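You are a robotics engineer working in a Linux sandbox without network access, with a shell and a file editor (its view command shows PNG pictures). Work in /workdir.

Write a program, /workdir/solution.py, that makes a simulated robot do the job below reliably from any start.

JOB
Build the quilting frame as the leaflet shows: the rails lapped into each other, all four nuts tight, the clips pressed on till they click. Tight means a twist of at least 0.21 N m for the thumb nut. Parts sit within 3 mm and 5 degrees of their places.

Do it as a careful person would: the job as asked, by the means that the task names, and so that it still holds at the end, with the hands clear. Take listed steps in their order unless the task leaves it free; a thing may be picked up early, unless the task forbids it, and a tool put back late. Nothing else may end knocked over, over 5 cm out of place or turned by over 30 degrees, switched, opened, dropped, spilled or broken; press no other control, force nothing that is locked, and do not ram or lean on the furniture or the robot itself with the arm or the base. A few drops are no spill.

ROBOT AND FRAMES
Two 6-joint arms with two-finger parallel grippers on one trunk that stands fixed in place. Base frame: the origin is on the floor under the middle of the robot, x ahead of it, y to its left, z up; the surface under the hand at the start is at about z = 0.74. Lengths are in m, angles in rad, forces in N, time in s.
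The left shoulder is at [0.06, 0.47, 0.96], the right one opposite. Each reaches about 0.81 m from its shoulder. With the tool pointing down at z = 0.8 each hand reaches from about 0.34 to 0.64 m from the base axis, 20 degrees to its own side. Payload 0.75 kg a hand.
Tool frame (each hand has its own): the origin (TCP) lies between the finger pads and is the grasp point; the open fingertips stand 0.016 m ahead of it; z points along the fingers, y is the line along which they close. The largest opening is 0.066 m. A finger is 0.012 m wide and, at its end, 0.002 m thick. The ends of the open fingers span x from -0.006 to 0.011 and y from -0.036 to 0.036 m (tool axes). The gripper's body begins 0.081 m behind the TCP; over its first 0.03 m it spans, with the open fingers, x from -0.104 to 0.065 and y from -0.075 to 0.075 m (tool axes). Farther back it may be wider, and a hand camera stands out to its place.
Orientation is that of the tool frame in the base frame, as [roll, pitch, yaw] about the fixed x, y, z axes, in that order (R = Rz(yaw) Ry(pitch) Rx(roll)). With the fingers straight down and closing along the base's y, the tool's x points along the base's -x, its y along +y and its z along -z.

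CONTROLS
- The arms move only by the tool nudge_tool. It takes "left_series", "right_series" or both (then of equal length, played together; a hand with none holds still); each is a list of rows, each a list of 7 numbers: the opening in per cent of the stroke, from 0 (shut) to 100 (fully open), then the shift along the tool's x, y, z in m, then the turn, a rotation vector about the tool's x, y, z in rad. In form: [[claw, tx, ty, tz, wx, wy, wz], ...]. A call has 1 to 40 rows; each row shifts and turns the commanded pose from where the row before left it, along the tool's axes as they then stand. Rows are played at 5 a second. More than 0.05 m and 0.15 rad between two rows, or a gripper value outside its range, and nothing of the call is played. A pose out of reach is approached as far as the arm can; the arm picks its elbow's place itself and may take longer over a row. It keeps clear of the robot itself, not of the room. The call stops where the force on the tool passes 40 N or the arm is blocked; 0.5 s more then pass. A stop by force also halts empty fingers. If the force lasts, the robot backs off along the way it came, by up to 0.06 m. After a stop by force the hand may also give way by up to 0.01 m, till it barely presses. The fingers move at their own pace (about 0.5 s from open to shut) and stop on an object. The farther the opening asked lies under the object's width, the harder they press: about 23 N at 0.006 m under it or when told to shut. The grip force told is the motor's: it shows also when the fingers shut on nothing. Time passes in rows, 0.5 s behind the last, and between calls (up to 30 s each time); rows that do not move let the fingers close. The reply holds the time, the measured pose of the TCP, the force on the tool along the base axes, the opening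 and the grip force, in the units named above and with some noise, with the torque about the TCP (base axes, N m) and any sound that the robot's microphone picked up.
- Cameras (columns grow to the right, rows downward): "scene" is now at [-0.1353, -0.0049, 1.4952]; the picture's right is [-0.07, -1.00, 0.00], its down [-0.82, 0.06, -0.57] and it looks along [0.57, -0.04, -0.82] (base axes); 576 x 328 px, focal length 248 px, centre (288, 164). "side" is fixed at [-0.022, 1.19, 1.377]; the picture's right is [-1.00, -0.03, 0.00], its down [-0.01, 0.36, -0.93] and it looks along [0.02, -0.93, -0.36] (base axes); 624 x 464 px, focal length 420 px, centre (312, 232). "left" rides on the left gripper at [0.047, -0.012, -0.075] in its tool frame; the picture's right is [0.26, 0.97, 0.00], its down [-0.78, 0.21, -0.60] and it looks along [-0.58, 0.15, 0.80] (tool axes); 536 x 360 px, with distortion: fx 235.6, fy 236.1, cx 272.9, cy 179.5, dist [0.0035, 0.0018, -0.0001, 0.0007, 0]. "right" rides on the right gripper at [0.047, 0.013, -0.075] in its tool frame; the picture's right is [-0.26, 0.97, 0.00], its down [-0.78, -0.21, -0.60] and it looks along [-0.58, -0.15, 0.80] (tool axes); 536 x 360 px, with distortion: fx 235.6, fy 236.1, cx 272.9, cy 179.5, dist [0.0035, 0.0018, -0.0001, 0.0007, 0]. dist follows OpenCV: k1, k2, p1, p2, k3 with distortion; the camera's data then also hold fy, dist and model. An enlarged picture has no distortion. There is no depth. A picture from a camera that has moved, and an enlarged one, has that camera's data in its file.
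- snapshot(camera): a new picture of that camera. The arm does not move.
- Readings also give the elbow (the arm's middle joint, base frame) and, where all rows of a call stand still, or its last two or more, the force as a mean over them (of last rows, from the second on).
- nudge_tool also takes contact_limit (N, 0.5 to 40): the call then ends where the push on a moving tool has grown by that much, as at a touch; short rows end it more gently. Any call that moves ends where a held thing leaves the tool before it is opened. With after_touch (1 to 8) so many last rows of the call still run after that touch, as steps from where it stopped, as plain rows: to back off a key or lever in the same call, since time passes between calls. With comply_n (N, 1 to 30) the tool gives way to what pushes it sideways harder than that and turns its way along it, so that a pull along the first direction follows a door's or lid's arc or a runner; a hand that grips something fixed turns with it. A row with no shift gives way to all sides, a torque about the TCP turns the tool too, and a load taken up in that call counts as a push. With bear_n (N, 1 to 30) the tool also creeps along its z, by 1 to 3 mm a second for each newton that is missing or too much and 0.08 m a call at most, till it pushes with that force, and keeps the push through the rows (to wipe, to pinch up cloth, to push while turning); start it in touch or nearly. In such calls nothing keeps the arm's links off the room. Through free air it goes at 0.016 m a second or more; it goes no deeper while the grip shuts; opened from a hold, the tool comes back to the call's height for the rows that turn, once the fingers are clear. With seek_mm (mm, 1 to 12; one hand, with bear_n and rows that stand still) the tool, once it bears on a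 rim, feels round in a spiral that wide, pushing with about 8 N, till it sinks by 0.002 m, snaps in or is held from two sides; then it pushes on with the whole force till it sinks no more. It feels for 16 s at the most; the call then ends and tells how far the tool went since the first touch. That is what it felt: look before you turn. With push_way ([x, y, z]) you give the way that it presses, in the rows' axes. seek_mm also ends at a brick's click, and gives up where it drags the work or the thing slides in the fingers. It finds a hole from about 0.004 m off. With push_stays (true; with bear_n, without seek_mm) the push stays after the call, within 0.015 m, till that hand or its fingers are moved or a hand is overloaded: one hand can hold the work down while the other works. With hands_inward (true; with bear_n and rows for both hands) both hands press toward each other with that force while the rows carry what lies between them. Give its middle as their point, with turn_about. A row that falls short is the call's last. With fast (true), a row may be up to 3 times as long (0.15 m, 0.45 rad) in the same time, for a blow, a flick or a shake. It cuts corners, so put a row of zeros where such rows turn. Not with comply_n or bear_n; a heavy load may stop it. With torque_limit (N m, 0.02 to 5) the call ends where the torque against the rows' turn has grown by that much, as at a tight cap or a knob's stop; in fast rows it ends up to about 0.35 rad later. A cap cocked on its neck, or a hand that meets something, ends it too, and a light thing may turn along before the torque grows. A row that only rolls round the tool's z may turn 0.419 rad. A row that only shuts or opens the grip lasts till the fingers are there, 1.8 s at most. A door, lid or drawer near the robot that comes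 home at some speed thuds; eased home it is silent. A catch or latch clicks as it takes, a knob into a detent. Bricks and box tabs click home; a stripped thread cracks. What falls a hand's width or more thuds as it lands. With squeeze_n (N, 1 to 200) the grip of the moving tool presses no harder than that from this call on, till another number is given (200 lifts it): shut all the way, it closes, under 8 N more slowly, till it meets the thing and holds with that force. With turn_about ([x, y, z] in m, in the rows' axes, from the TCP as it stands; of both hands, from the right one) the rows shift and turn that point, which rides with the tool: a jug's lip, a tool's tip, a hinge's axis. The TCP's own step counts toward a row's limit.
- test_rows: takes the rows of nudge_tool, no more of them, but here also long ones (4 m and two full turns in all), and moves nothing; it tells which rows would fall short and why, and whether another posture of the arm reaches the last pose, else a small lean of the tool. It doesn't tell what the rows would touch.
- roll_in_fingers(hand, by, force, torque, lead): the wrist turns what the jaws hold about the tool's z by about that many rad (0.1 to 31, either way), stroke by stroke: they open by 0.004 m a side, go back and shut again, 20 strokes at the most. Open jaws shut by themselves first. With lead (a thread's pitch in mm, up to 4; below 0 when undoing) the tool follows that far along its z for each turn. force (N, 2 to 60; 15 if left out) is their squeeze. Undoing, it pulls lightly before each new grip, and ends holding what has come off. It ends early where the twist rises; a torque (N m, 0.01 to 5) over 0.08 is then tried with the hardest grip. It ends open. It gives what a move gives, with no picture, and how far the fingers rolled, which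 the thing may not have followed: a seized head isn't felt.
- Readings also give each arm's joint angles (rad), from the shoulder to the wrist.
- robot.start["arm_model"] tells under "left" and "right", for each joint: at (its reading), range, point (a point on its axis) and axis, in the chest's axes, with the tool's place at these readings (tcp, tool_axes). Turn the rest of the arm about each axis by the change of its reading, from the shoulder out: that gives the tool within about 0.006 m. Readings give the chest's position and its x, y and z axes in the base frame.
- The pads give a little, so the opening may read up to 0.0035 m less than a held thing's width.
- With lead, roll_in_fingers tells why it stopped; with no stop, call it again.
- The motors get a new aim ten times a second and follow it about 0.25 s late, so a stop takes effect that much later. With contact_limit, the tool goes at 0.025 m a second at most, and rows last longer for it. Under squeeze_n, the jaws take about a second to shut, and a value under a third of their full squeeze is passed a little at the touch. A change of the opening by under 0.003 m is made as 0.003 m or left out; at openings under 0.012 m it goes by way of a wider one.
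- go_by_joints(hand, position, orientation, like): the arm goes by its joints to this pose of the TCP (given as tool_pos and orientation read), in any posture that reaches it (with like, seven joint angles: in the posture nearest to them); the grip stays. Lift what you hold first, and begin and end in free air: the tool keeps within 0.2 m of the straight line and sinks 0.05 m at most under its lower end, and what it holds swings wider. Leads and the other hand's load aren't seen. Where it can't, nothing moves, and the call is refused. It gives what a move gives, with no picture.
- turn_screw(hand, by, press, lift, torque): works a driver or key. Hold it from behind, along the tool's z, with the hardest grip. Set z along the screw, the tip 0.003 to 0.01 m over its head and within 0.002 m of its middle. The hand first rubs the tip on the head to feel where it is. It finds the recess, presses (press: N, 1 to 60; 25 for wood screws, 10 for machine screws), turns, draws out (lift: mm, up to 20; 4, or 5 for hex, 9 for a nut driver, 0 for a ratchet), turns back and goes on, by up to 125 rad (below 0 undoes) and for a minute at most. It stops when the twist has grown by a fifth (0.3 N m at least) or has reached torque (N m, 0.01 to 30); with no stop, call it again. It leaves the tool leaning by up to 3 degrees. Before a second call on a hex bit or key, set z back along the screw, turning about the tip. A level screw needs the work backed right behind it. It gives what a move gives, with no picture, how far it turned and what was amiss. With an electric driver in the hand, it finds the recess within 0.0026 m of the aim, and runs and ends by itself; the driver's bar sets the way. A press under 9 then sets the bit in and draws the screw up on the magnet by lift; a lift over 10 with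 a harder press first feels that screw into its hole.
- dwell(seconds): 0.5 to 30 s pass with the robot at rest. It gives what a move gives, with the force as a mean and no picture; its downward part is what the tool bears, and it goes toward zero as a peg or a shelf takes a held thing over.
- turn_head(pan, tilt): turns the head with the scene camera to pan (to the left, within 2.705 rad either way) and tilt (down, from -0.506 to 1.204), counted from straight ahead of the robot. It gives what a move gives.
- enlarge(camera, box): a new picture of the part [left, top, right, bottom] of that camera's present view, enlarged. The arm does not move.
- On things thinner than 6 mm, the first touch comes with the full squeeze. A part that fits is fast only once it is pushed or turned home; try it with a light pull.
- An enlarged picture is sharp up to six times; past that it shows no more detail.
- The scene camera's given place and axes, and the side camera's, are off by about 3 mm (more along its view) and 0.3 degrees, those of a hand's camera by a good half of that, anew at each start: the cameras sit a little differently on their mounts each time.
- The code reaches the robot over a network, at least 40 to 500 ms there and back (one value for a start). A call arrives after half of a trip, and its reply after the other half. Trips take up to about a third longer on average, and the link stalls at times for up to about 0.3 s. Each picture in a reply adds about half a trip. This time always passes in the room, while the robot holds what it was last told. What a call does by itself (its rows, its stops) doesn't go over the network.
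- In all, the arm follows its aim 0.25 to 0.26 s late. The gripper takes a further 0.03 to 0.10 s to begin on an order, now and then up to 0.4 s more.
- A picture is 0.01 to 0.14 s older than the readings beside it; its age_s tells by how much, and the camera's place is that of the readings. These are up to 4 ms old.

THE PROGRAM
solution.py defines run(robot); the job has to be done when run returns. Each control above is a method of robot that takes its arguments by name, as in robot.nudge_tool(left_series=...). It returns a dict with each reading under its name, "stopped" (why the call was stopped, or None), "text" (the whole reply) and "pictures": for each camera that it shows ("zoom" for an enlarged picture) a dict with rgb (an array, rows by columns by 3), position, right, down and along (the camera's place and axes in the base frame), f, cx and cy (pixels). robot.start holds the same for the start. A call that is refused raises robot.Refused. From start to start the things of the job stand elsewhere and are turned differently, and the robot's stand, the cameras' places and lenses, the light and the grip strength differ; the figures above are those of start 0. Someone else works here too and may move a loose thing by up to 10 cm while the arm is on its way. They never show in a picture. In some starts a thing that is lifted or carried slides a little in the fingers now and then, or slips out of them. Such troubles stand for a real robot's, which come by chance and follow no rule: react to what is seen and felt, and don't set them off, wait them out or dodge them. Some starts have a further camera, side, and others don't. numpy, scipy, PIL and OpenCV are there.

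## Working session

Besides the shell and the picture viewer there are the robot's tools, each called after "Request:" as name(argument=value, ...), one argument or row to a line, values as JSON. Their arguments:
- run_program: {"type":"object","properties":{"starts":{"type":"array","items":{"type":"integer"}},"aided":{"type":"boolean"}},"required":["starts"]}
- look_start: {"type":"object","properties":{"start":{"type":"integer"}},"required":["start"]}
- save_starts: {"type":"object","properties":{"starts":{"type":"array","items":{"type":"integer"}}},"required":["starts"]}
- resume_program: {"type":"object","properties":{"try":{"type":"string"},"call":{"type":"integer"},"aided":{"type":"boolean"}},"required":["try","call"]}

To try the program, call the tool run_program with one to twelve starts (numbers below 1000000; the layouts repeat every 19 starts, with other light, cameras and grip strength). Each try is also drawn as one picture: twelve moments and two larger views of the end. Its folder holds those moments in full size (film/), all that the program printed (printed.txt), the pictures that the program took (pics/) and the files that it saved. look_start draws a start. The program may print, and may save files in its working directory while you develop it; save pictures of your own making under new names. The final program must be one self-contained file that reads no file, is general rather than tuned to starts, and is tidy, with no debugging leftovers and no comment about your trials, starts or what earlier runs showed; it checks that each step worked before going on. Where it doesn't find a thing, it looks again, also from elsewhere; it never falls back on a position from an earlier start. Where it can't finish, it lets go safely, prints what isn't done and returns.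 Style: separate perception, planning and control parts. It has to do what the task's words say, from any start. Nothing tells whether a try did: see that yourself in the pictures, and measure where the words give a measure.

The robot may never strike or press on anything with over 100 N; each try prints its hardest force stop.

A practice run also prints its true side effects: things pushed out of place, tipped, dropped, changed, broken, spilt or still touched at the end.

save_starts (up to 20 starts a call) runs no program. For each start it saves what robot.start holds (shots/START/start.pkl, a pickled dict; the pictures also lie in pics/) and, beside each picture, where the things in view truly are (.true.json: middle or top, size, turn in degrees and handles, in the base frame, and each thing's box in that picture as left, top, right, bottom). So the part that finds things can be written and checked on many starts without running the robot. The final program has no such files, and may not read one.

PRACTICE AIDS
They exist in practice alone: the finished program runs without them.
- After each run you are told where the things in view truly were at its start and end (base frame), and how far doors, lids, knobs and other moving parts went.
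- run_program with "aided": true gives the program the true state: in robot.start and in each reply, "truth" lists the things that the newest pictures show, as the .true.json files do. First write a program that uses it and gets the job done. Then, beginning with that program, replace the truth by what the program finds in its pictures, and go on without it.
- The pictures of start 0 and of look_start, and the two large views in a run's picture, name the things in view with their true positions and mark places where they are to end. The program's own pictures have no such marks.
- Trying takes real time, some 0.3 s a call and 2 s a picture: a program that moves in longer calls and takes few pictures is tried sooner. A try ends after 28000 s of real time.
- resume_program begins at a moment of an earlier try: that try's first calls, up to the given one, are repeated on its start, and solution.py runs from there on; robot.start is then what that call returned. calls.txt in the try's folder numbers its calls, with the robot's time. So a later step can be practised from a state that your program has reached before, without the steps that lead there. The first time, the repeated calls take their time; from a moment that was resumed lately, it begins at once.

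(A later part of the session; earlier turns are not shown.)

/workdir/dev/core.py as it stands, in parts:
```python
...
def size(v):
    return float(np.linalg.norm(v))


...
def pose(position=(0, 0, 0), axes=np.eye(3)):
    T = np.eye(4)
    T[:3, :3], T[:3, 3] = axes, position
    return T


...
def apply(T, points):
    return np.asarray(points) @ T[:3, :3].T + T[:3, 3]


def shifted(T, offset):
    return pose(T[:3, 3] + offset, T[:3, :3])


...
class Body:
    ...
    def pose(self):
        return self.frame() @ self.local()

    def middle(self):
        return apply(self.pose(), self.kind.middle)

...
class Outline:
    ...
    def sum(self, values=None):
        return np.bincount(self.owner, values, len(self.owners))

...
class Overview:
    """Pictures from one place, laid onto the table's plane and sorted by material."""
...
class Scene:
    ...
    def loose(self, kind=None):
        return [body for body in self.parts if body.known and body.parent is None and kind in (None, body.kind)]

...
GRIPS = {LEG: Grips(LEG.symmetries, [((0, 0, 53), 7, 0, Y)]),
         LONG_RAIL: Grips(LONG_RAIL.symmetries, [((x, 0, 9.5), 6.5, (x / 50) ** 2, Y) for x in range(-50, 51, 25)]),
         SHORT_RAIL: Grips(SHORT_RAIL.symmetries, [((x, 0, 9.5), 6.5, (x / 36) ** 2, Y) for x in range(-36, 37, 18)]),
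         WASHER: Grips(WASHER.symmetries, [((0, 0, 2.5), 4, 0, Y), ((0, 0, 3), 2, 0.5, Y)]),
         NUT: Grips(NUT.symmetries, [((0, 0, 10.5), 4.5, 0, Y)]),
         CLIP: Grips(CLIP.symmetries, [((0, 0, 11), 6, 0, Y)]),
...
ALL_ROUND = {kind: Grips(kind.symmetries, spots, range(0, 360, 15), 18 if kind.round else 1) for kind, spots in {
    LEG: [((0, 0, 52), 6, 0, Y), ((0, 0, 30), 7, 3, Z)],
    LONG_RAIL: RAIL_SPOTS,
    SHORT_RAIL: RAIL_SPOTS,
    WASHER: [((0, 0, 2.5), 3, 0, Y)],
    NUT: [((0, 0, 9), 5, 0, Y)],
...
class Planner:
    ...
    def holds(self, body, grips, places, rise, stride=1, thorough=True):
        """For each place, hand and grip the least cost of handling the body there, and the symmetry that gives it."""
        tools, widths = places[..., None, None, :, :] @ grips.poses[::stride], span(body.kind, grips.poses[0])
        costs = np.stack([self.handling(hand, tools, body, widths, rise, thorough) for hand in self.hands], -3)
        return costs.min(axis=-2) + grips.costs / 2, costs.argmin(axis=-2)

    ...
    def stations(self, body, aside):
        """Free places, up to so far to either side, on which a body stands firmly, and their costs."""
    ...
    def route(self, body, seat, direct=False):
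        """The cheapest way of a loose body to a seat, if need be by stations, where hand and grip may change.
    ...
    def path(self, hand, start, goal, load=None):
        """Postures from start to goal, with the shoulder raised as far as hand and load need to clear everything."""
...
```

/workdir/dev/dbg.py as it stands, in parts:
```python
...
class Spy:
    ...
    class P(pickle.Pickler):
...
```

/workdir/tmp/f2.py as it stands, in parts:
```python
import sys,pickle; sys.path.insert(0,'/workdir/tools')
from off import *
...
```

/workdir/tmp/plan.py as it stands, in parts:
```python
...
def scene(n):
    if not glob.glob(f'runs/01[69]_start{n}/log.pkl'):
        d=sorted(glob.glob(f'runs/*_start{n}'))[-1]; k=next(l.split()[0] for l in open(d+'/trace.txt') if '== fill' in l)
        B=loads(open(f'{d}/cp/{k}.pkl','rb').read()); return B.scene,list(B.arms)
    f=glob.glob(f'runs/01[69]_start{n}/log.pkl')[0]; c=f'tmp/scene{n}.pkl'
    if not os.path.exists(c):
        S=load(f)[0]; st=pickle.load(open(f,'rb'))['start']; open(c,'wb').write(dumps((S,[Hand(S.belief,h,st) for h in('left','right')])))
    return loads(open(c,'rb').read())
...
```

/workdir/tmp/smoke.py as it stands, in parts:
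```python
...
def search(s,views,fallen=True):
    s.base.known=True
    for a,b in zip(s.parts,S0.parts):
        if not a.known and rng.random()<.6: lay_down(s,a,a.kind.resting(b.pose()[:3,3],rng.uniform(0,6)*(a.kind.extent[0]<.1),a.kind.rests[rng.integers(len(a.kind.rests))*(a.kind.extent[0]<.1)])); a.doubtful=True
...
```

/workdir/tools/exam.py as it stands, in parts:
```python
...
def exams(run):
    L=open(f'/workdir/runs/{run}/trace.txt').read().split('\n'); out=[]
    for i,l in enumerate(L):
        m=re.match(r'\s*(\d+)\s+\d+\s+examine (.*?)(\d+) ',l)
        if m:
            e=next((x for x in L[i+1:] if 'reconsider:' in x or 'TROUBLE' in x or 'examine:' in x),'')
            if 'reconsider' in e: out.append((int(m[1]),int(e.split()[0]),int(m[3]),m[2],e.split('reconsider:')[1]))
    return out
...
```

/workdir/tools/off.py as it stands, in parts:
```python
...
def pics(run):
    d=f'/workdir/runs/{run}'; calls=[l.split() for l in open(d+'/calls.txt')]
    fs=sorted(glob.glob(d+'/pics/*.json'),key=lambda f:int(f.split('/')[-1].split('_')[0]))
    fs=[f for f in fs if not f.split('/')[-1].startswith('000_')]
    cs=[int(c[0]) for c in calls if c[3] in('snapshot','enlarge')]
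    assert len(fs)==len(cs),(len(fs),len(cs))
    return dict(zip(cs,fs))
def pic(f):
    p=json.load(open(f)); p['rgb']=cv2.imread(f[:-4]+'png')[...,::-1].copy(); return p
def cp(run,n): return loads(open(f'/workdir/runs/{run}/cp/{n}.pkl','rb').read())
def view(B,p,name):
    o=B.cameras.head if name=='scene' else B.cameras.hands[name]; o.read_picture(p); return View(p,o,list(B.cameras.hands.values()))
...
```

Request:
run_program(
  starts=[380,381,382,384,389,391,392,394,395,396,397,398],
  aided=true,
)

```text
start 380: the program ran to its end; ended at 848 s after 509 calls; force stops 0; side effects: none; picture: runs/035_start380/film.png
truly, at the start (base frame, m): frame base middle [0.5, -0.099, 0.797], turned -17.0 degrees; long rail middle [0.536, 0.098, 0.757], turned 4.0 degrees; short rail middle [0.528, 0.206, 0.757], turned 4.0 degrees; long rail middle [0.532, 0.152, 0.757], turned 4.0 degrees; short rail middle [0.524, 0.26, 0.757], turned 4.0 degrees; turned leg middle [0.594, -0.307, 0.778], turned 92.0 degrees; washer middle [0.463, -0.319, 0.757], turned -90.0 degrees; turned leg middle [0.6, -0.36, 0.778], turned 92.0 degrees; washer middle [0.463, -0.373, 0.757], turned -90.0 degrees; turned leg middle [0.628, -0.423, 0.778], turned 120.0 degrees; washer middle [0.463, -0.427, 0.757], turned -90.0 degrees; turned leg middle [0.587, -0.504, 0.778], turned 117.0 degrees; washer middle [0.463, -0.481, 0.757], turned -90.0 degrees; thumb nut middle [0.517, -0.318, 0.756], turned -76.0 degrees; quilt clip middle [0.369, -0.292, 0.756], turned 112.0 degrees; thumb nut middle [0.538, -0.373, 0.756], turned -90.0 degrees
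truly, at the end (base frame, m): frame base middle [0.42, -0.104, 0.797], turned -7.0 degrees; long rail middle [0.525, 0.056, 0.749], turned 4.0 degrees; short rail middle [0.528, 0.206, 0.757], turned 4.0 degrees; long rail middle [0.411, -0.177, 0.829], turned -6.0 degrees; short rail middle [0.524, 0.26, 0.757], turned 4.0 degrees; turned leg middle [0.537, -0.042, 0.79], turned 136.0 degrees; turned leg middle [0.52, -0.191, 0.79], turned 100.0 degrees; washer middle [0.463, -0.373, 0.757], turned -90.0 degrees; turned leg middle [0.302, -0.165, 0.79], turned 107.0 degrees; turned leg middle [0.319, -0.017, 0.79], turned 175.0 degrees; thumb nut middle [0.517, -0.318, 0.756], turned -76.0 degrees; quilt clip middle [0.369, -0.292, 0.756], turned 112.0 degrees; thumb nut middle [0.538, -0.373, 0.756], turned -90.0 degrees; quilt clip middle [0.388, -0.373, 0.756], turned 0.0 degrees; thumb nut middle [0.538, -0.427, 0.756], turned -90.0 degrees; quilt clip middle [0.388, -0.427, 0.756], turned 0.0 degrees
GAVE UP ['long rail@[ 0. 75.]']

start 381: the program ran to its end; ended at 2286 s after 1244 calls; force stops 0; side effects: none; picture: runs/035_start381/film.png
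truly, at the start (base frame, m): frame base middle [0.429, -0.016, 0.797], turned 2.0 degrees; long rail middle [0.42, 0.212, 0.757], turned -1.0 degrees; short rail middle [0.378, 0.32, 0.757], turned 0.0 degrees; long rail middle [0.378, 0.266, 0.757], turned 0.0 degrees; short rail middle [0.318, 0.405, 0.757], turned 162.0 degrees; turned leg middle [0.512, -0.219, 0.778], turned -90.0 degrees; washer middle [0.362, -0.219, 0.757], turned -90.0 degrees; turned leg middle [0.512, -0.273, 0.778], turned -90.0 degrees; washer middle [0.362, -0.273, 0.757], turned -90.0 degrees; turned leg middle [0.512, -0.327, 0.778], turned -90.0 degrees; washer middle [0.362, -0.327, 0.757], turned -90.0 degrees; turned leg middle [0.512, -0.406, 0.778], turned -120.0 degrees; washer middle [0.362, -0.381, 0.757], turned -90.0 degrees; thumb nut middle [0.437, -0.219, 0.756], turned -90.0 degrees; quilt clip middle [0.308, -0.199, 0.756], turned -143.0 degrees; thumb nut middle [0.437, -0.273, 0.756], turned -90.0 degrees
truly, at the end (base frame, m): frame base middle [0.363, -0.018, 0.797], turned -1.0 degrees; long rail middle [0.362, -0.092, 0.829], turned -1.0 degrees; short rail middle [0.473, -0.019, 0.829], turned -91.0 degrees; long rail middle [0.364, 0.058, 0.829], turned -1.0 degrees; short rail middle [0.254, -0.016, 0.829], turned 89.0 degrees; turned leg middle [0.475, 0.056, 0.79], turned -109.0 degrees; washer middle [0.474, 0.056, 0.838], turned -174.0 degrees; turned leg middle [0.472, -0.094, 0.79], turned -72.0 degrees; washer middle [0.254, 0.059, 0.838], turned -101.0 degrees; turned leg middle [0.254, 0.059, 0.79], turned -43.0 degrees; washer middle [0.472, -0.094, 0.838], turned -152.0 degrees; turned leg middle [0.253, -0.091, 0.79], turned -52.0 degrees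; washer middle [0.252, -0.092, 0.838], turned -53.0 degrees; thumb nut middle [0.474, 0.056, 0.856], turned -111.0 degrees; quilt clip middle [0.362, -0.092, 0.831], turned 179.0 degrees; thumb nut middle [0.252, -0.092, 0.856], turned -112.0 degrees
BUILT []

start 382: the program ran to its end; ended at 1818 s after 1182 calls; force stops 0; side effects: none; picture: runs/035_start382/film.png
truly, at the start (base frame, m): frame base middle [0.476, -0.001, 0.797], turned -159.0 degrees; long rail middle [0.447, 0.205, 0.757], turned -1.0 degrees; short rail middle [0.449, 0.313, 0.757], turned -1.0 degrees; long rail middle [0.409, 0.255, 0.757], turned -180.0 degrees; short rail middle [0.449, 0.367, 0.757], turned -1.0 degrees; turned leg middle [0.593, -0.219, 0.778], turned 131.0 degrees; washer middle [0.412, -0.219, 0.757], turned -90.0 degrees; turned leg middle [0.562, -0.273, 0.778], turned -90.0 degrees; washer middle [0.412, -0.273, 0.757], turned -90.0 degrees; turned leg middle [0.562, -0.327, 0.778], turned -90.0 degrees; washer middle [0.412, -0.327, 0.757], turned -90.0 degrees; turned leg middle [0.592, -0.386, 0.778], turned -59.0 degrees; washer middle [0.412, -0.381, 0.757], turned -90.0 degrees; thumb nut middle [0.487, -0.219, 0.756], turned -90.0 degrees; quilt clip middle [0.337, -0.219, 0.756], turned 0.0 degrees; thumb nut middle [0.515, -0.265, 0.756], turned -104.0 degrees
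truly, at the end (base frame, m): frame base middle [0.375, -0.055, 0.797], turned -168.0 degrees; long rail middle [0.36, 0.019, 0.829], turned 13.0 degrees; short rail middle [0.483, -0.03, 0.829], turned -78.0 degrees; long rail middle [0.392, -0.127, 0.829], turned 12.0 degrees; short rail middle [0.268, -0.078, 0.829], turned -78.0 degrees; turned leg middle [0.284, -0.152, 0.79], turned -105.0 degrees; washer middle [0.467, 0.042, 0.838], turned -126.0 degrees; turned leg middle [0.466, 0.042, 0.79], turned -104.0 degrees; washer middle [0.499, -0.105, 0.838], turned -114.0 degrees; turned leg middle [0.499, -0.104, 0.79], turned -70.0 degrees; washer middle [0.252, -0.005, 0.838], turned -48.0 degrees; turned leg middle [0.252, -0.005, 0.79], turned 5.0 degrees; washer middle [0.284, -0.151, 0.838], turned -48.0 degrees; thumb nut middle [0.284, -0.152, 0.856], turned -74.0 degrees; quilt clip middle [0.268, -0.078, 0.83], turned -78.0 degrees; thumb nut middle [0.466, 0.042, 0.856], turned 147.0 degrees
BUILT []

start 384: the program ran to its end; ended at 2072 s after 1270 calls; force stops 0; side effects: none; picture: runs/035_start384/film.png
truly, at the start (base frame, m): frame base middle [0.543, 0.01, 0.797], turned -171.0 degrees; long rail middle [0.555, 0.206, 0.757], turned -12.0 degrees; short rail middle [0.578, 0.312, 0.757], turned -12.0 degrees; long rail middle [0.566, 0.259, 0.757], turned -12.0 degrees; short rail middle [0.589, 0.365, 0.757], turned -12.0 degrees; turned leg middle [0.648, -0.227, 0.778], turned 30.0 degrees; washer middle [0.512, -0.219, 0.757], turned -90.0 degrees; turned leg middle [0.662, -0.273, 0.778], turned -90.0 degrees; washer middle [0.512, -0.273, 0.757], turned -90.0 degrees; turned leg middle [0.632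, -0.328, 0.778], turned -44.0 degrees; washer middle [0.512, -0.327, 0.757], turned -90.0 degrees; turned leg middle [0.625, -0.385, 0.778], turned 98.0 degrees; washer middle [0.512, -0.381, 0.757], turned -90.0 degrees; thumb nut middle [0.594, -0.205, 0.756], turned -163.0 degrees; quilt clip middle [0.437, -0.219, 0.756], turned 0.0 degrees; thumb nut middle [0.587, -0.273, 0.756], turned -90.0 degrees
truly, at the end (base frame, m): frame base middle [0.453, -0.072, 0.797], turned -177.0 degrees; long rail middle [0.45, 0.004, 0.829], turned 3.0 degrees; short rail middle [0.344, -0.077, 0.829], turned -87.0 degrees; long rail middle [0.458, -0.146, 0.829], turned -177.0 degrees; short rail middle [0.563, -0.065, 0.829], turned -87.0 degrees; turned leg middle [0.567, -0.141, 0.79], turned 55.0 degrees; washer middle [0.347, -0.153, 0.838], turned -128.0 degrees; turned leg middle [0.348, -0.153, 0.79], turned -107.0 degrees; washer middle [0.559, 0.009, 0.838], turned -117.0 degrees; turned leg middle [0.559, 0.009, 0.79], turned 41.0 degrees; washer middle [0.567, -0.141, 0.838], turned -122.0 degrees; turned leg middle [0.339, -0.003, 0.79], turned 151.0 degrees; washer middle [0.34, -0.003, 0.838], turned -38.0 degrees; thumb nut middle [0.559, 0.009, 0.856], turned 171.0 degrees; quilt clip middle [0.458, -0.146, 0.831], turned 3.0 degrees; thumb nut middle [0.567, -0.141, 0.856], turned -76.0 degrees
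BUILT []

start 389: the program ran to its end; ended at 904 s after 471 calls; force stops 0; side effects: none; picture: runs/035_start389/film.png
truly, at the start (base frame, m): frame base middle [0.452, -0.075, 0.797], turned -4.0 degrees; long rail middle [0.43, 0.123, 0.757], turned -14.0 degrees; short rail middle [0.455, 0.228, 0.757], turned -14.0 degrees; long rail middle [0.468, 0.174, 0.757], turned 163.0 degrees; short rail middle [0.468, 0.281, 0.757], turned -14.0 degrees; turned leg middle [0.536, -0.298, 0.778], turned -125.0 degrees; washer middle [0.413, -0.319, 0.757], turned -90.0 degrees; turned leg middle [0.563, -0.373, 0.778], turned -90.0 degrees; washer middle [0.413, -0.373, 0.757], turned -90.0 degrees; turned leg middle [0.563, -0.427, 0.778], turned -90.0 degrees; washer middle [0.413, -0.427, 0.757], turned -90.0 degrees; turned leg middle [0.563, -0.481, 0.778], turned -90.0 degrees; washer middle [0.413, -0.481, 0.757], turned -90.0 degrees; thumb nut middle [0.488, -0.319, 0.756], turned -90.0 degrees; quilt clip middle [0.338, -0.319, 0.756], turned 0.0 degrees; thumb nut middle [0.488, -0.373, 0.756], turned -90.0 degrees
truly, at the end (base frame, m): frame base middle [0.365, -0.057, 0.797], turned 3.0 degrees; long rail middle [0.368, -0.133, 0.829], turned -177.0 degrees; short rail middle [0.456, 0.228, 0.757], turned -14.0 degrees; long rail middle [0.456, 0.072, 0.753], turned 167.0 degrees; short rail middle [0.468, 0.281, 0.757], turned -14.0 degrees; turned leg middle [0.259, -0.138, 0.79], turned -79.0 degrees; turned leg middle [0.471, 0.023, 0.79], turned -125.0 degrees; turned leg middle [0.478, -0.126, 0.79], turned -47.0 degrees; turned leg middle [0.251, 0.012, 0.79], turned -17.0 degrees; thumb nut middle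 [0.487, -0.319, 0.756], turned -90.0 degrees; quilt clip middle [0.337, -0.319, 0.756], turned 0.0 degrees; thumb nut middle [0.487, -0.373, 0.756], turned -90.0 degrees; quilt clip middle [0.351, -0.372, 0.756], turned 28.0 degrees; thumb nut middle [0.505, -0.445, 0.756], turned 149.0 degrees; quilt clip middle [0.337, -0.427, 0.756], turned 0.0 degrees; thumb nut middle [0.486, -0.507, 0.756], turned -74.0 degrees
GAVE UP ['long rail@[ 0. 75.]']

start 391: the program ran to its end; ended at 2171 s after 1352 calls; force stops 0; side effects: none; picture: runs/035_start391/film.png
truly, at the start (base frame, m): frame base middle [0.459, -0.006, 0.797], turned -80.0 degrees; long rail middle [0.445, 0.203, 0.757], turned 1.0 degrees; short rail middle [0.401, 0.324, 0.757], turned -1.0 degrees; long rail middle [0.511, 0.265, 0.757], turned 180.0 degrees; short rail middle [0.497, 0.389, 0.757], turned -2.0 degrees; turned leg middle [0.534, -0.254, 0.778], turned 174.0 degrees; washer middle [0.412, -0.219, 0.757], turned -90.0 degrees; turned leg middle [0.585, -0.271, 0.778], turned -150.0 degrees; washer middle [0.412, -0.273, 0.757], turned -90.0 degrees; turned leg middle [0.562, -0.327, 0.778], turned -90.0 degrees; washer middle [0.412, -0.327, 0.757], turned -90.0 degrees; turned leg middle [0.572, -0.399, 0.778], turned 136.0 degrees; washer middle [0.412, -0.381, 0.757], turned -90.0 degrees; quilt clip middle [0.337, -0.219, 0.756], turned 0.0 degrees; thumb nut middle [0.487, -0.273, 0.756], turned -90.0 degrees; quilt clip middle [0.321, -0.274, 0.756], turned 62.0 degrees
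truly, at the end (base frame, m): frame base middle [0.341, -0.032, 0.797], turned -84.0 degrees; long rail middle [0.416, -0.023, 0.829], turned -84.0 degrees; short rail middle [0.353, -0.141, 0.829], turned 6.0 degrees; long rail middle [0.267, -0.039, 0.829], turned 96.0 degrees; short rail middle [0.33, 0.078, 0.829], turned 6.0 degrees; turned leg middle [0.278, -0.149, 0.79], turned -148.0 degrees; washer middle [0.404, 0.086, 0.838], turned -121.0 degrees; turned leg middle [0.405, 0.085, 0.79], turned -138.0 degrees; washer middle [0.256, 0.07, 0.838], turned -94.0 degrees; turned leg middle [0.255, 0.07, 0.79], turned -47.0 degrees; washer middle [0.427, -0.134, 0.838], turned -65.0 degrees; turned leg middle [0.427, -0.133, 0.79], turned 156.0 degrees; washer middle [0.278, -0.149, 0.838], turned -36.0 degrees; thumb nut middle [0.278, -0.149, 0.856], turned -136.0 degrees; quilt clip middle [0.267, -0.039, 0.831], turned -84.0 degrees; thumb nut middle [0.404, 0.085, 0.856], turned -5.0 degrees
BUILT []

start 392: the program ran to its end; ended at 2073 s after 1264 calls; force stops 0; side effects: none; picture: runs/035_start392/film.png
truly, at the start (base frame, m): frame base middle [0.555, -0.017, 0.797], turned -81.0 degrees; long rail middle [0.503, 0.204, 0.757], turned -10.0 degrees; short rail middle [0.521, 0.31, 0.757], turned -10.0 degrees; long rail middle [0.512, 0.257, 0.757], turned -10.0 degrees; short rail middle [0.53, 0.363, 0.757], turned -10.0 degrees; turned leg middle [0.582, -0.23, 0.778], turned 59.0 degrees; washer middle [0.463, -0.219, 0.757], turned -90.0 degrees; turned leg middle [0.613, -0.273, 0.778], turned -90.0 degrees; washer middle [0.463, -0.273, 0.757], turned -90.0 degrees; turned leg middle [0.644, -0.327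, 0.778], turned -90.0 degrees; washer middle [0.463, -0.327, 0.757], turned -90.0 degrees; turned leg middle [0.636, -0.378, 0.778], turned -28.0 degrees; washer middle [0.463, -0.381, 0.757], turned -90.0 degrees; thumb nut middle [0.538, -0.219, 0.756], turned -90.0 degrees; quilt clip middle [0.388, -0.219, 0.756], turned 0.0 degrees; thumb nut middle [0.538, -0.273, 0.756], turned -90.0 degrees
truly, at the end (base frame, m): frame base middle [0.376, -0.034, 0.797], turned -90.0 degrees; long rail middle [0.301, -0.034, 0.829], turned -90.0 degrees; short rail middle [0.376, 0.076, 0.829], turned 1.0 degrees; long rail middle [0.451, -0.033, 0.829], turned -90.0 degrees; short rail middle [0.377, -0.144, 0.829], turned 0.0 degrees; turned leg middle [0.301, 0.075, 0.79], turned 81.0 degrees; washer middle [0.493, -0.039, 0.742], turned -109.0 degrees; turned leg middle [0.302, -0.144, 0.79], turned -21.0 degrees; washer middle [0.463, -0.273, 0.757], turned -90.0 degrees; turned leg middle [0.451, -0.143, 0.79], turned -73.0 degrees; washer middle [0.463, -0.327, 0.757], turned -90.0 degrees; turned leg middle [0.451, 0.077, 0.79], turned -7.0 degrees; washer middle [0.463, -0.381, 0.757], turned -90.0 degrees; thumb nut middle [0.451, 0.077, 0.856], turned -127.0 degrees; quilt clip middle [0.377, -0.144, 0.83], turned 0.0 degrees; thumb nut middle [0.301, 0.076, 0.856], turned -7.0 degrees
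GAVE UP ['washer@[-110.   75.]', 'clip@[  0. -75.]']

start 394: the program ran to its end; ended at 2037 s after 1315 calls; force stops 0; side effects: none; picture: runs/035_start394/film.png
truly, at the start (base frame, m): frame base middle [0.597, -0.114, 0.797], turned 80.0 degrees; long rail middle [0.555, 0.079, 0.757], turned -179.0 degrees; short rail middle [0.53, 0.207, 0.757], turned -1.0 degrees; long rail middle [0.529, 0.153, 0.757], turned -1.0 degrees; short rail middle [0.59, 0.288, 0.757], turned -165.0 degrees; turned leg middle [0.647, -0.325, 0.778], turned 11.0 degrees; washer middle [0.513, -0.319, 0.757], turned -90.0 degrees; turned leg middle [0.663, -0.373, 0.778], turned -90.0 degrees; washer middle [0.513, -0.373, 0.757], turned -90.0 degrees; turned leg middle [0.628, -0.42, 0.778], turned -92.0 degrees; washer middle [0.513, -0.427, 0.757], turned -90.0 degrees; turned leg middle [0.663, -0.481, 0.778], turned -90.0 degrees; washer middle [0.513, -0.481, 0.757], turned -90.0 degrees; thumb nut middle [0.577, -0.309, 0.756], turned -61.0 degrees; quilt clip middle [0.459, -0.32, 0.756], turned -84.0 degrees; thumb nut middle [0.588, -0.373, 0.756], turned -90.0 degrees
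truly, at the end (base frame, m): frame base middle [0.431, -0.11, 0.797], turned 92.0 degrees; long rail middle [0.357, -0.111, 0.829], turned 92.0 degrees; short rail middle [0.435, -0.219, 0.829], turned 2.0 degrees; long rail middle [0.507, -0.107, 0.829], turned -88.0 degrees; short rail middle [0.428, 0.001, 0.829], turned -178.0 degrees; turned leg middle [0.353, -0.002, 0.79], turned 62.0 degrees; washer middle [0.353, -0.002, 0.838], turned -48.0 degrees; turned leg middle [0.51, -0.217, 0.79], turned -65.0 degrees; washer middle [0.503, 0.003, 0.838], turned -108.0 degrees; turned leg middle [0.36, -0.222, 0.79], turned 139.0 degrees; washer middle [0.359, -0.221, 0.838], turned -67.0 degrees; turned leg middle [0.503, 0.003, 0.79], turned -62.0 degrees; washer middle [0.509, -0.217, 0.838], turned -58.0 degrees; thumb nut middle [0.503, 0.003, 0.856], turned -72.0 degrees; quilt clip middle [0.435, -0.219, 0.83], turned 2.0 degrees; thumb nut middle [0.509, -0.217, 0.856], turned -42.0 degrees
BUILT []

start 395: the program ran to its end; ended at 2331 s after 1383 calls; force stops 0; side effects: none; picture: runs/035_start395/film.png
truly, at the start (base frame, m): frame base middle [0.567, -0.118, 0.797], turned -5.0 degrees; long rail middle [0.593, 0.077, 0.757], turned 1.0 degrees; short rail middle [0.632, 0.275, 0.757], turned 108.0 degrees; long rail middle [0.541, 0.148, 0.757], turned 1.0 degrees; short rail middle [0.458, 0.273, 0.757], turned -157.0 degrees; turned leg middle [0.656, -0.303, 0.778], turned -151.0 degrees; washer middle [0.512, -0.319, 0.757], turned -90.0 degrees; turned leg middle [0.646, -0.375, 0.778], turned -9.0 degrees; washer middle [0.512, -0.373, 0.757], turned -90.0 degrees; turned leg middle [0.688, -0.436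, 0.778], turned 5.0 degrees; washer middle [0.513, -0.427, 0.757], turned -90.0 degrees; turned leg middle [0.611, -0.488, 0.778], turned 7.0 degrees; washer middle [0.513, -0.481, 0.757], turned -90.0 degrees; thumb nut middle [0.587, -0.319, 0.756], turned -90.0 degrees; quilt clip middle [0.438, -0.319, 0.756], turned 0.0 degrees; thumb nut middle [0.587, -0.373, 0.756], turned -90.0 degrees
truly, at the end (base frame, m): 
GAVE UP ['washer@[-110.  -75.]', 'clip@[  0. -75.]']

start 396: the program ran to its end; ended at 1799 s after 1121 calls; force stops 0; side effects: none; picture: runs/035_start396/film.png
truly, at the start (base frame, m): frame base middle [0.491, 0.046, 0.797], turned 17.0 degrees; long rail middle [0.538, 0.234, 0.757], turned -3.0 degrees; short rail middle [0.542, 0.342, 0.757], turned -3.0 degrees; long rail middle [0.54, 0.288, 0.757], turned -3.0 degrees; short rail middle [0.477, 0.404, 0.757], turned 173.0 degrees; turned leg middle [0.591, -0.149, 0.778], turned -7.0 degrees; washer middle [0.462, -0.169, 0.757], turned -90.0 degrees; turned leg middle [0.612, -0.223, 0.778], turned -90.0 degrees; washer middle [0.462, -0.223, 0.757], turned -90.0 degrees; turned leg middle [0.636, -0.299, 0.778], turned -81.0 degrees; washer middle [0.462, -0.277, 0.757], turned -90.0 degrees; turned leg middle [0.591, -0.334, 0.778], turned -105.0 degrees; washer middle [0.462, -0.331, 0.757], turned -90.0 degrees; thumb nut middle [0.542, -0.157, 0.756], turned -170.0 degrees; quilt clip middle [0.365, -0.165, 0.756], turned 146.0 degrees; thumb nut middle [0.537, -0.223, 0.756], turned -90.0 degrees
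truly, at the end (base frame, m): frame base middle [0.52, 0.484, 0.803], turned 78.0 degrees; long rail middle [0.448, 0.5, 0.851], turned 78.0 degrees; short rail middle [0.497, 0.378, 0.849], turned -12.0 degrees; long rail middle [0.593, 0.47, 0.836], turned -102.0 degrees; short rail middle [0.545, 0.593, 0.848], turned -13.0 degrees; turned leg middle [0.57, 0.361, 0.798], turned 28.0 degrees; washer middle [0.671, 0.19, 0.742], turned -70.0 degrees; turned leg middle [0.47, 0.608, 0.794], turned 38.0 degrees; washer middle [0.617, 0.576, 0.846], turned -6.0 degrees; turned leg middle [0.617, 0.576, 0.794], turned 25.0 degrees; washer middle [0.545, 0.473, 0.769], turned -63.0 degrees; turned leg middle [0.424, 0.393, 0.798], turned -42.0 degrees; washer middle [0.746, 0.083, 0.751], turned 80.0 degrees; thumb nut middle [0.735, 0.011, 0.748], turned 105.0 degrees; quilt clip middle [0.448, 0.5, 0.853], turned 78.0 degrees; thumb nut middle [0.617, 0.577, 0.861], turned -36.0 degrees
BUILT ['clip@[  0. -75.]']

start 397: the program ran to its end; ended at 742 s after 420 calls; force stops 0; side effects: none; picture: runs/035_start397/film.png
truly, at the start (base frame, m): frame base middle [0.466, -0.075, 0.797], turned -169.0 degrees; long rail middle [0.435, 0.162, 0.757], turned 6.0 degrees; short rail middle [0.424, 0.27, 0.757], turned 6.0 degrees; long rail middle [0.429, 0.216, 0.757], turned 6.0 degrees; short rail middle [0.364, 0.319, 0.757], turned -166.0 degrees; turned leg middle [0.562, -0.269, 0.778], turned -90.0 degrees; washer middle [0.412, -0.269, 0.757], turned -90.0 degrees; turned leg middle [0.543, -0.312, 0.778], turned -69.0 degrees; washer middle [0.412, -0.323, 0.757], turned -90.0 degrees; turned leg middle [0.54, -0.369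, 0.778], turned -61.0 degrees; washer middle [0.412, -0.377, 0.757], turned -90.0 degrees; turned leg middle [0.562, -0.431, 0.778], turned -90.0 degrees; washer middle [0.412, -0.431, 0.757], turned -90.0 degrees; thumb nut middle [0.487, -0.269, 0.756], turned -90.0 degrees; quilt clip middle [0.337, -0.269, 0.756], turned 0.0 degrees; thumb nut middle [0.487, -0.323, 0.756], turned -90.0 degrees
truly, at the end (base frame, m): frame base middle [0.371, -0.068, 0.797], turned -175.0 degrees; long rail middle [0.378, -0.142, 0.829], turned -175.0 degrees; short rail middle [0.424, 0.27, 0.757], turned 6.0 degrees; long rail middle [0.436, 0.075, 0.749], turned -3.0 degrees; short rail middle [0.364, 0.319, 0.757], turned -166.0 degrees; turned leg middle [0.474, 0.017, 0.79], turned -91.0 degrees; washer middle [0.413, -0.269, 0.757], turned -90.0 degrees; turned leg middle [0.254, -0.004, 0.79], turned -4.0 degrees; turned leg middle [0.487, -0.132, 0.79], turned -33.0 degrees; washer middle [0.413, -0.377, 0.757], turned -90.0 degrees; turned leg middle [0.269, -0.153, 0.79], turned -59.0 degrees; thumb nut middle [0.488, -0.269, 0.756], turned -90.0 degrees; quilt clip middle [0.338, -0.269, 0.756], turned 0.0 degrees; thumb nut middle [0.488, -0.323, 0.756], turned -90.0 degrees; quilt clip middle [0.338, -0.323, 0.756], turned 0.0 degrees; thumb nut middle [0.488, -0.377, 0.756], turned -90.0 degrees
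GAVE UP ['long rail@[ 0. 75.]']

start 398: the program ran to its end; ended at 2227 s after 1243 calls; force stops 0; side effects: none; picture: runs/035_start398/film.png
truly, at the start (base frame, m): frame base middle [0.457, -0.003, 0.797], turned 83.0 degrees; long rail middle [0.436, 0.199, 0.757], turned 3.0 degrees; short rail middle [0.432, 0.307, 0.757], turned 3.0 degrees; long rail middle [0.434, 0.253, 0.757], turned 3.0 degrees; short rail middle [0.404, 0.366, 0.757], turned 8.0 degrees; turned leg middle [0.512, -0.219, 0.778], turned -90.0 degrees; washer middle [0.362, -0.219, 0.757], turned -90.0 degrees; turned leg middle [0.512, -0.273, 0.778], turned -90.0 degrees; washer middle [0.362, -0.273, 0.757], turned -90.0 degrees; turned leg middle [0.512, -0.327, 0.778], turned -90.0 degrees; washer middle [0.362, -0.327, 0.757], turned -90.0 degrees; turned leg middle [0.512, -0.381, 0.778], turned -90.0 degrees; washer middle [0.362, -0.381, 0.757], turned -90.0 degrees; thumb nut middle [0.437, -0.219, 0.756], turned -90.0 degrees; quilt clip middle [0.305, -0.217, 0.756], turned -11.0 degrees; thumb nut middle [0.468, -0.268, 0.756], turned 35.0 degrees
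truly, at the end (base frame, m): frame base middle [0.329, -0.028, 0.797], turned 92.0 degrees; long rail middle [0.255, -0.03, 0.829], turned -88.0 degrees; short rail middle [0.325, 0.082, 0.829], turned 2.0 degrees; long rail middle [0.405, -0.024, 0.829], turned 92.0 degrees; short rail middle [0.334, -0.137, 0.829], turned 2.0 degrees; turned leg middle [0.4, 0.085, 0.79], turned 6.0 degrees; washer middle [0.4, 0.085, 0.838], turned -129.0 degrees; turned leg middle [0.259, -0.14, 0.79], turned 11.0 degrees; washer middle [0.25, 0.08, 0.838], turned -119.0 degrees; turned leg middle [0.25, 0.079, 0.79], turned -68.0 degrees; washer middle [0.259, -0.141, 0.838], turned -48.0 degrees; turned leg middle [0.408, -0.135, 0.79], turned -68.0 degrees; washer middle [0.408, -0.134, 0.838], turned -71.0 degrees; thumb nut middle [0.25, 0.079, 0.856], turned -96.0 degrees; quilt clip middle [0.255, -0.03, 0.831], turned -88.0 degrees; thumb nut middle [0.4, 0.085, 0.856], turned 135.0 degrees
BUILT ['clip@[-110.    0.]']
```

```bash
cd /workdir; rm -rf tmp/src_035; cp -r src tmp/src_035; for s in 380 389 397; do echo "== $s"; n=$(grep "DROP long" runs/035_start$s/trace.txt | awk '{print $1}'); awk -v n=$n '$1>=n' runs/035_start$s/trace.txt | grep "DROP\|CAUGHT\|examine:\|approach\|set_down" | awk '{$1=$1};1' | cut -c1-150 | head -12; done
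```

```text
== 380
447 761 DROP long rail2 8 16 [520.2 44.7 913. ]
449 763 CAUGHT the long rail has left the fingers
473 811 examine: [524.9 57.6 747. ] up [-0. 0. 1.] true-belief [ 0.1 -1.6 2. ] z0.74 tilt0 yaw4.0
473 811 CAUGHT no long rail can be brought to its place
485 836 CAUGHT no long rail can be brought to its place
491 836 CAUGHT no long rail can be brought to its place
497 836 CAUGHT no long rail can be brought to its place
503 836 CAUGHT no long rail can be brought to its place
== 389
336 684 DROP long rail1 11 25 [458.6 87.6 921.7]
338 688 CAUGHT the long rail has left the fingers
360 734 examine: [456. 72.3 753.8] up [-0. 0.6 -0.8] true-belief [ 0. -0.3 -0.8] z0.738 tilt139 yaw167.0
360 734 approach long rail2 left tilt 10 at [430.2 121.9 756.3] up [ 0. -0.3 57. ]
373 762 set_down
386 795 approach long rail2 right tilt 0 at [334.8 -32. 768.4] up [ 0.2 -0.2 57. ]
429 857 CAUGHT no long rail can be brought to its place
441 877 CAUGHT no long rail can be brought to its place
447 877 CAUGHT no long rail can be brought to its place
453 877 CAUGHT no long rail can be brought to its place
459 877 CAUGHT no long rail can be brought to its place
465 877 CAUGHT no long rail can be brought to its place
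== 397
275 511 DROP long rail1 12 31 [444.3 157.4 922. ]
277 514 CAUGHT the long rail has left the fingers
300 561 examine: [433. 163.8 756.3] up [-0. 0. 1.] true-belief [2. 0.2 0.7] z0.748 tilt0 yaw6.0
312 585 examine: [434.5 74.7 750.2] up [-0. -0.2 -1. ] true-belief [ 1.5 0.3 -1.2] z0.738 tilt167 yaw-3.0
312 585 approach long rail1 left tilt 10 at [433. 163.8 756.3] up [ 0.1 -0.6 57. ]
327 612 set_down
339 642 approach long rail1 right tilt 0 at [337.1 -21.3 768.8] up [ 0.3 -0.4 57. ]
378 703 CAUGHT no long rail can be brought to its place
390 721 CAUGHT no long rail can be brought to its place
396 721 CAUGHT no long rail can be brought to its place
402 721 CAUGHT no long rail can be brought to its place
408 721 CAUGHT no long rail can be brought to its place
```

```bash
cd /workdir; cat > tmp/r1.py <<'E'
import sys; sys.path.insert(0,'/workdir/tools')
from off import *
def last_cp(run,n): return max(k for k in (int(f.split('/')[-1][:-4]) for f in glob.glob(f'/workdir/runs/{run}/cp/*')) if k<=n)
for a in sys.argv[1:]:
    run,n=a.split(':')[:2]; run=run.replace('_','_start'); B=cp(run,last_cp(run,int(n))); P=B.planner
    l=[l for l in open(f'/workdir/runs/{run}/trace.txt') if '== fill' in l and int(l.split()[0])<=int(n)][-1]
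    import re; name=re.search('fill (.*)@',l)[1]; xy=np.array(re.search(r'@\[(.*)\]',l)[1].split(),float)
    seat=next(s for s in sum(B.steps,[]) if s.kind.name==name and size(s.place[:2,3]*1e3-xy)<2)
    for b in B.scene.loose(seat.kind):
        print(a,name,xy,(b.middle()*1e3).round(),b.pose()[2,:3].round(2))
        for G in (GRIPS,ALL_ROUND): c=P.holds(b,G[b.kind],b.pose(),.04)[0]; print('  start',c.min(1),np.isfinite(c).sum(1),end='')
        goal=shifted(B.base.pose()@seat.place,Z*.004); c=P.holds(b,GRIPS[b.kind],goal,seat.entry+.015)[0]; print('  goal',c.min(1),np.isfinite(c).sum(1))
        t=time.time()
        try: r=P.route(b,seat); print('  route %.1f'%r[0],r[1].name,None if r[3] is None else ((apply(r[3],b.kind.middle)*1e3).round(),r[3][2,:3].round(1)),len(P.stations(b,.33)[0]),'%.0fs'%(time.time()-t))
        except Trouble as e: print(e)
E
python3 tmp/r1.py 035_380:485 035_389:441 035_397:390; python3 - <<'E'
import sys; sys.path.insert(0,'/workdir/tools')
from off import *
ims=[]
for r,n in(('380',485),('389',441),('397',390)):
    run='035_start'+r; B=cp(run,n); P=pics(run); o=Overview([view(B,pic(P[k]),'scene') for k in range(n-5,n+1)]); ims.append(cv2.resize(o.rgb.astype(np.uint8)[60:360,120:480],None,fx=1.4,fy=1.4))
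cv2.imwrite('tmp/a.png',np.hstack(ims)[...,::-1])
E
```

```text
035_380:485 long rail [ 0. 75.] [525.  57. 748.] [0.   0.02 1.  ]
  start [inf inf] [0 0]  start [inf inf] [0 0]  goal [0.29 0.15] [32 46]
  route inf left None 182 1s
035_389:441 long rail [ 0. 75.] [456.  71. 755.] [-0.01  0.63 -0.77]
  start [inf inf] [0 0]  start [inf inf] [0 0]  goal [0.06 0.13] [48 46]
  route inf left None 269 1s
035_397:390 long rail [ 0. 75.] [435.  74. 750.] [ 0.   -0.22 -0.97]
  start [inf inf] [0 0]  start [2.36  inf] [4 0]  goal [0.1  0.09] [48 48]
  route inf left None 237 1s
```

View /workdir/tmp/a.png

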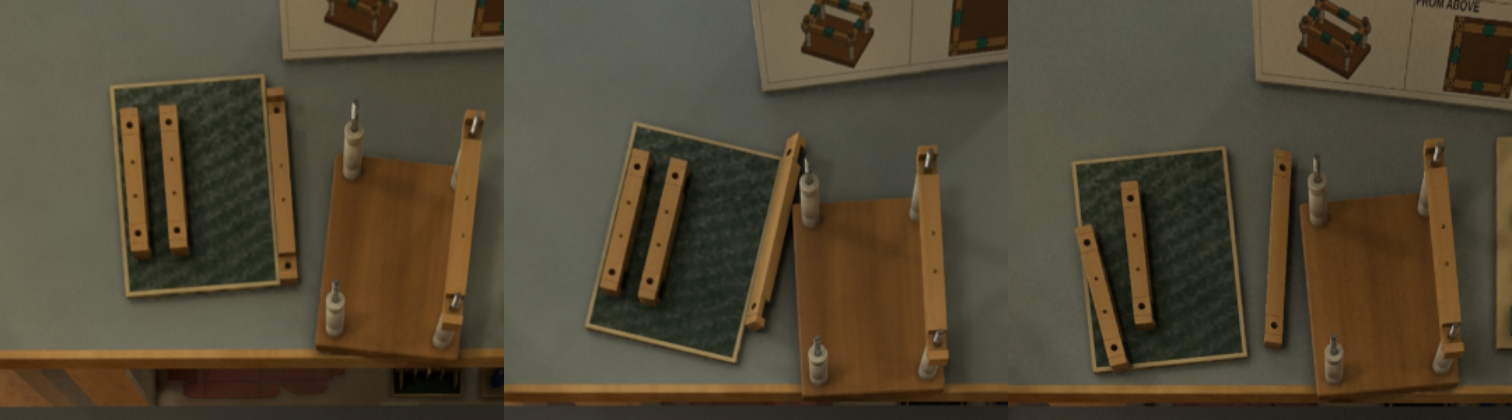

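```bash
cd /workdir; cat > tools/dr.sh <<'E'
#!/bin/bash
# drops and troubles of a run from call $2 to $3
awk -v a=${2:-0} -v b=${3:-99999} '$1>=a && $1<=b' /workdir/runs/$1/trace.txt | grep "DROP\|CAUGHT\|FAILED\|examine:\| ! \|${MORE:-zzzz}" | grep -v "CAUGHT the .* has left\|heard: snap\|heard: thud'\]" | sed -E 's/true-belief/d/; s/ yaw.*//; s/(-?[0-9]{2,})\.[0-9]?/\1/g; s/-?0\. /0 /g' | awk '{$2="";$1=$1};1' | cut -c1-${W:-135} | uniq -f1
E
chmod +x tools/dr.sh; for s in 392 395 398; do echo "== $s"; tools/dr.sh 035_start$s; done; echo == 396; tools/dr.sh 035_start396
```

```text
== 392
114  CAUGHT the leg isn't seen where it should be
135  examine: [ 611 -267 777] up [ 0 0 1.] d [ 1.8 -5.6 0.5] z0.748 tilt0
138  CAUGHT the leg isn't seen where it should be
159  CAUGHT the leg isn't seen from nearby
181  examine: [ 643 -321 776] up [ 0 0 1.] d [ 1. -6. 1.2] z0.748 tilt0
200  DROP leg7 2 37 [ 641 -371 821]
226  examine: [ 642 -371 776] up [ 0 0 1.] d [ 1.1 -6.4 1.1] z0.748 tilt0
406  DROP long rail1 11 34 [524 179 922 ]
430  examine: [522 155 752] up [ 0 -1. -0.] d [ 3.1 -7. -0.1] z0.74 tilt90
506  examine: [592 504 748] up [ 0 0 1.] d [ 2.8 -5.1 0.9] z0.74 tilt0
682  DROP washer19 25 42 [486 -43 898 ]
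714  CAUGHT the washer isn't seen from nearby
829  FAILED washer@[-110 75]
1010  DROP clip9 30 38 [386 -13 875]
1038  examine: [393 40 768] up [0 0 1.]
1224  CAUGHT no clip can be brought to its place
1258  FAILED clip@[ 0 -75]
== 395
148  ! ['the right tool went since the first touch: [-0.0028, -0.002, -0.0072]', 'stopped in row 2 (right hand): it sank and bears agai
442  DROP short rail3 22 44 [555 119 889]
466  examine: [548 111 760] up [ 0 -1. 0.] d [-6.3 -0.1 -0.7] z0.748 tilt90
500  examine: [516 144 756] up [0 0 1.] d [-5.5 1.9 0.3] z0.748 tilt0
505  CAUGHT the short rail isn't seen where it should be
528  examine: [577 147 756] up [0 0 1.] d [-5.7 1.1 0.6] z0.748 tilt0
665  DROP washer19 27 31 [583 -96 903]
681  CAUGHT the washer isn't seen from nearby
704  examine: [ 426 -288 777] up [ 1. 0 -0.]
709  CAUGHT the washer isn't seen where it should be
732  examine: [ 405 -402 748 ] up [0.8 0 0.5]
841  CAUGHT the washer isn't seen where it should be
864  examine: [ 403 -408 749] up [0.8 0 0.6]
867  CAUGHT the washer isn't seen where it should be
890  examine: [ 405 -408 750] up [ 0.9 0 0.5]
893  CAUGHT the washer isn't seen where it should be
916  examine: [ 405 -409 751] up [0.9 0 0.5]
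919  CAUGHT the washer isn't seen where it should be
942  examine: [ 407 -383 743 ] up [0.8 0 0.6]
945  CAUGHT the washer isn't seen where it should be
968  examine: [ 408 -383 742] up [0.8 0 0.6]
971  CAUGHT the washer isn't seen where it should be
971  FAILED washer@[-110 -75]
1067  DROP thumb nut13 2 26 [ 598 -427 790]
1093  examine: [ 598 -426 756] up [0 0 1.]
1228  DROP clip9 24 39 [ 509 -215 908]
1252  examine: [ 516 -199 769] up [0 0 -1.]
1342  CAUGHT no clip can be brought to its place
1377  FAILED clip@[ 0 -75]
== 398
109  CAUGHT the leg isn't seen where it should be
130  examine: [ 513 -217 776] up [ 0 0 1.] d [-1.2 -1.2 1.1] z0.748 tilt0
194  DROP leg7 11 31 [ 515 -201 920]
218  examine: [ 549 -152 751] up [ 1. 0 -0.] d [-1.5 -0.3 -0.2] z0.735 tilt90
337  examine: [ 594 -489 771] up [ 0 0 -1.] d [-1.4 -0.3 -1.9] z0.74 tilt180
502  DROP short rail3 7 18 [325 -37 900]
528  examine: [325 -37 843 ] up [ 0 0 1.] d [-0.8 -0.5 2. ] z0.836 tilt0
791  DROP thumb nut16 4 38 [ 475 -263 807 ]
817  examine: [ 475 -263 755] up [0 0 1.] d [-0.4 -0.2 0.2] z0.748 tilt0
903  ! ['stopped in row 7 (right hand): the held thing left the tool; the commanded '] [-0.5, -0.2, -2.7]
928  examine: [ 435 -328 756] up [0 0 1.]
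1067  DROP clip11 31 47 [ 401 -112 909]
1093  examine: [453 47 748] up [ 0 0 -1.]
1186  CAUGHT no clip can be brought to its place
1228  examine: [453 47 748] up [ 0 0 -1.]
1228  CAUGHT no clip can be brought to its place
1237  FAILED clip@[-110 0.]
== 396
121  DROP leg7 10 34 [ 594 -116 924]
141  examine: [640 -70 751 ] up [ 1. 0 -0.] d [ 0.6 -5.5 0 ] z0.735 tilt90
289  examine: [ 387 -414 771] up [ 0 0 -1.] d [ 0.1 -3.8 -1.2] z0.74 tilt180
330  ! ['the right tool went since the first touch: [-0.0007, -0.0028, -0.0541]'] [-1.4, 2.5, 2.6]
357  DROP long rail1 24 31 [377 -5.4 870]
384  examine: [380 1.5 767] up [ 0 0 1.] d [-0.2 -4.5 1.7] z0.76 tilt0
613  DROP washer19 5 29 [ 476 -210 834]
639  examine: [ 476 -210 753] up [ 0.3 0 0.9] d [ 0.2 -3.5 0.7] z0.746 tilt20
931  examine: [ 362 -166 754] up [0 0 1.] d [ 1.3 -2.7 1.1] z0.748 tilt0
1040  DROP clip10 25 28 [410 -84 881]
1073  examine: [356 50 767] up [ 0 0.1 -1. ]
1087  CAUGHT the clip isn't seen where it should be
1092  ! ['heard: thud', 'stopped in row 11 (left hand): the arm was blocked (hand on something outsi'] [-3.3, 5.6, -4.7]
1093  CAUGHT the arm was stopped: stopped in row 11 (left hand): the arm was blocked (hand on something outside); the commanded pose is
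1098  ! ['stopped in row 11 (left hand): the arm was blocked (hand on something outsi'] [-4.9, 6.1, -3.0]
1099  CAUGHT the arm was stopped: stopped in row 11 (left hand): the arm was blocked (hand on something outside); the commanded pose is
1104  ! ['heard: thud, thud', 'stopped in row 13 (left hand): the arm was blocked (hand on something outsi'] [-6.7, 4.8, -1.4]
1105  CAUGHT the arm was stopped: stopped in row 13 (left hand): the arm was blocked (hand on something outside); the commanded pose is
1110  ! ['heard: thud, thud, thud', 'stopped in row 23 (left hand): the held thing left the tool; the commanded '] [-0.1, -0.6, 0.4]
1111  FAILED clip@[ 0 -75]
```

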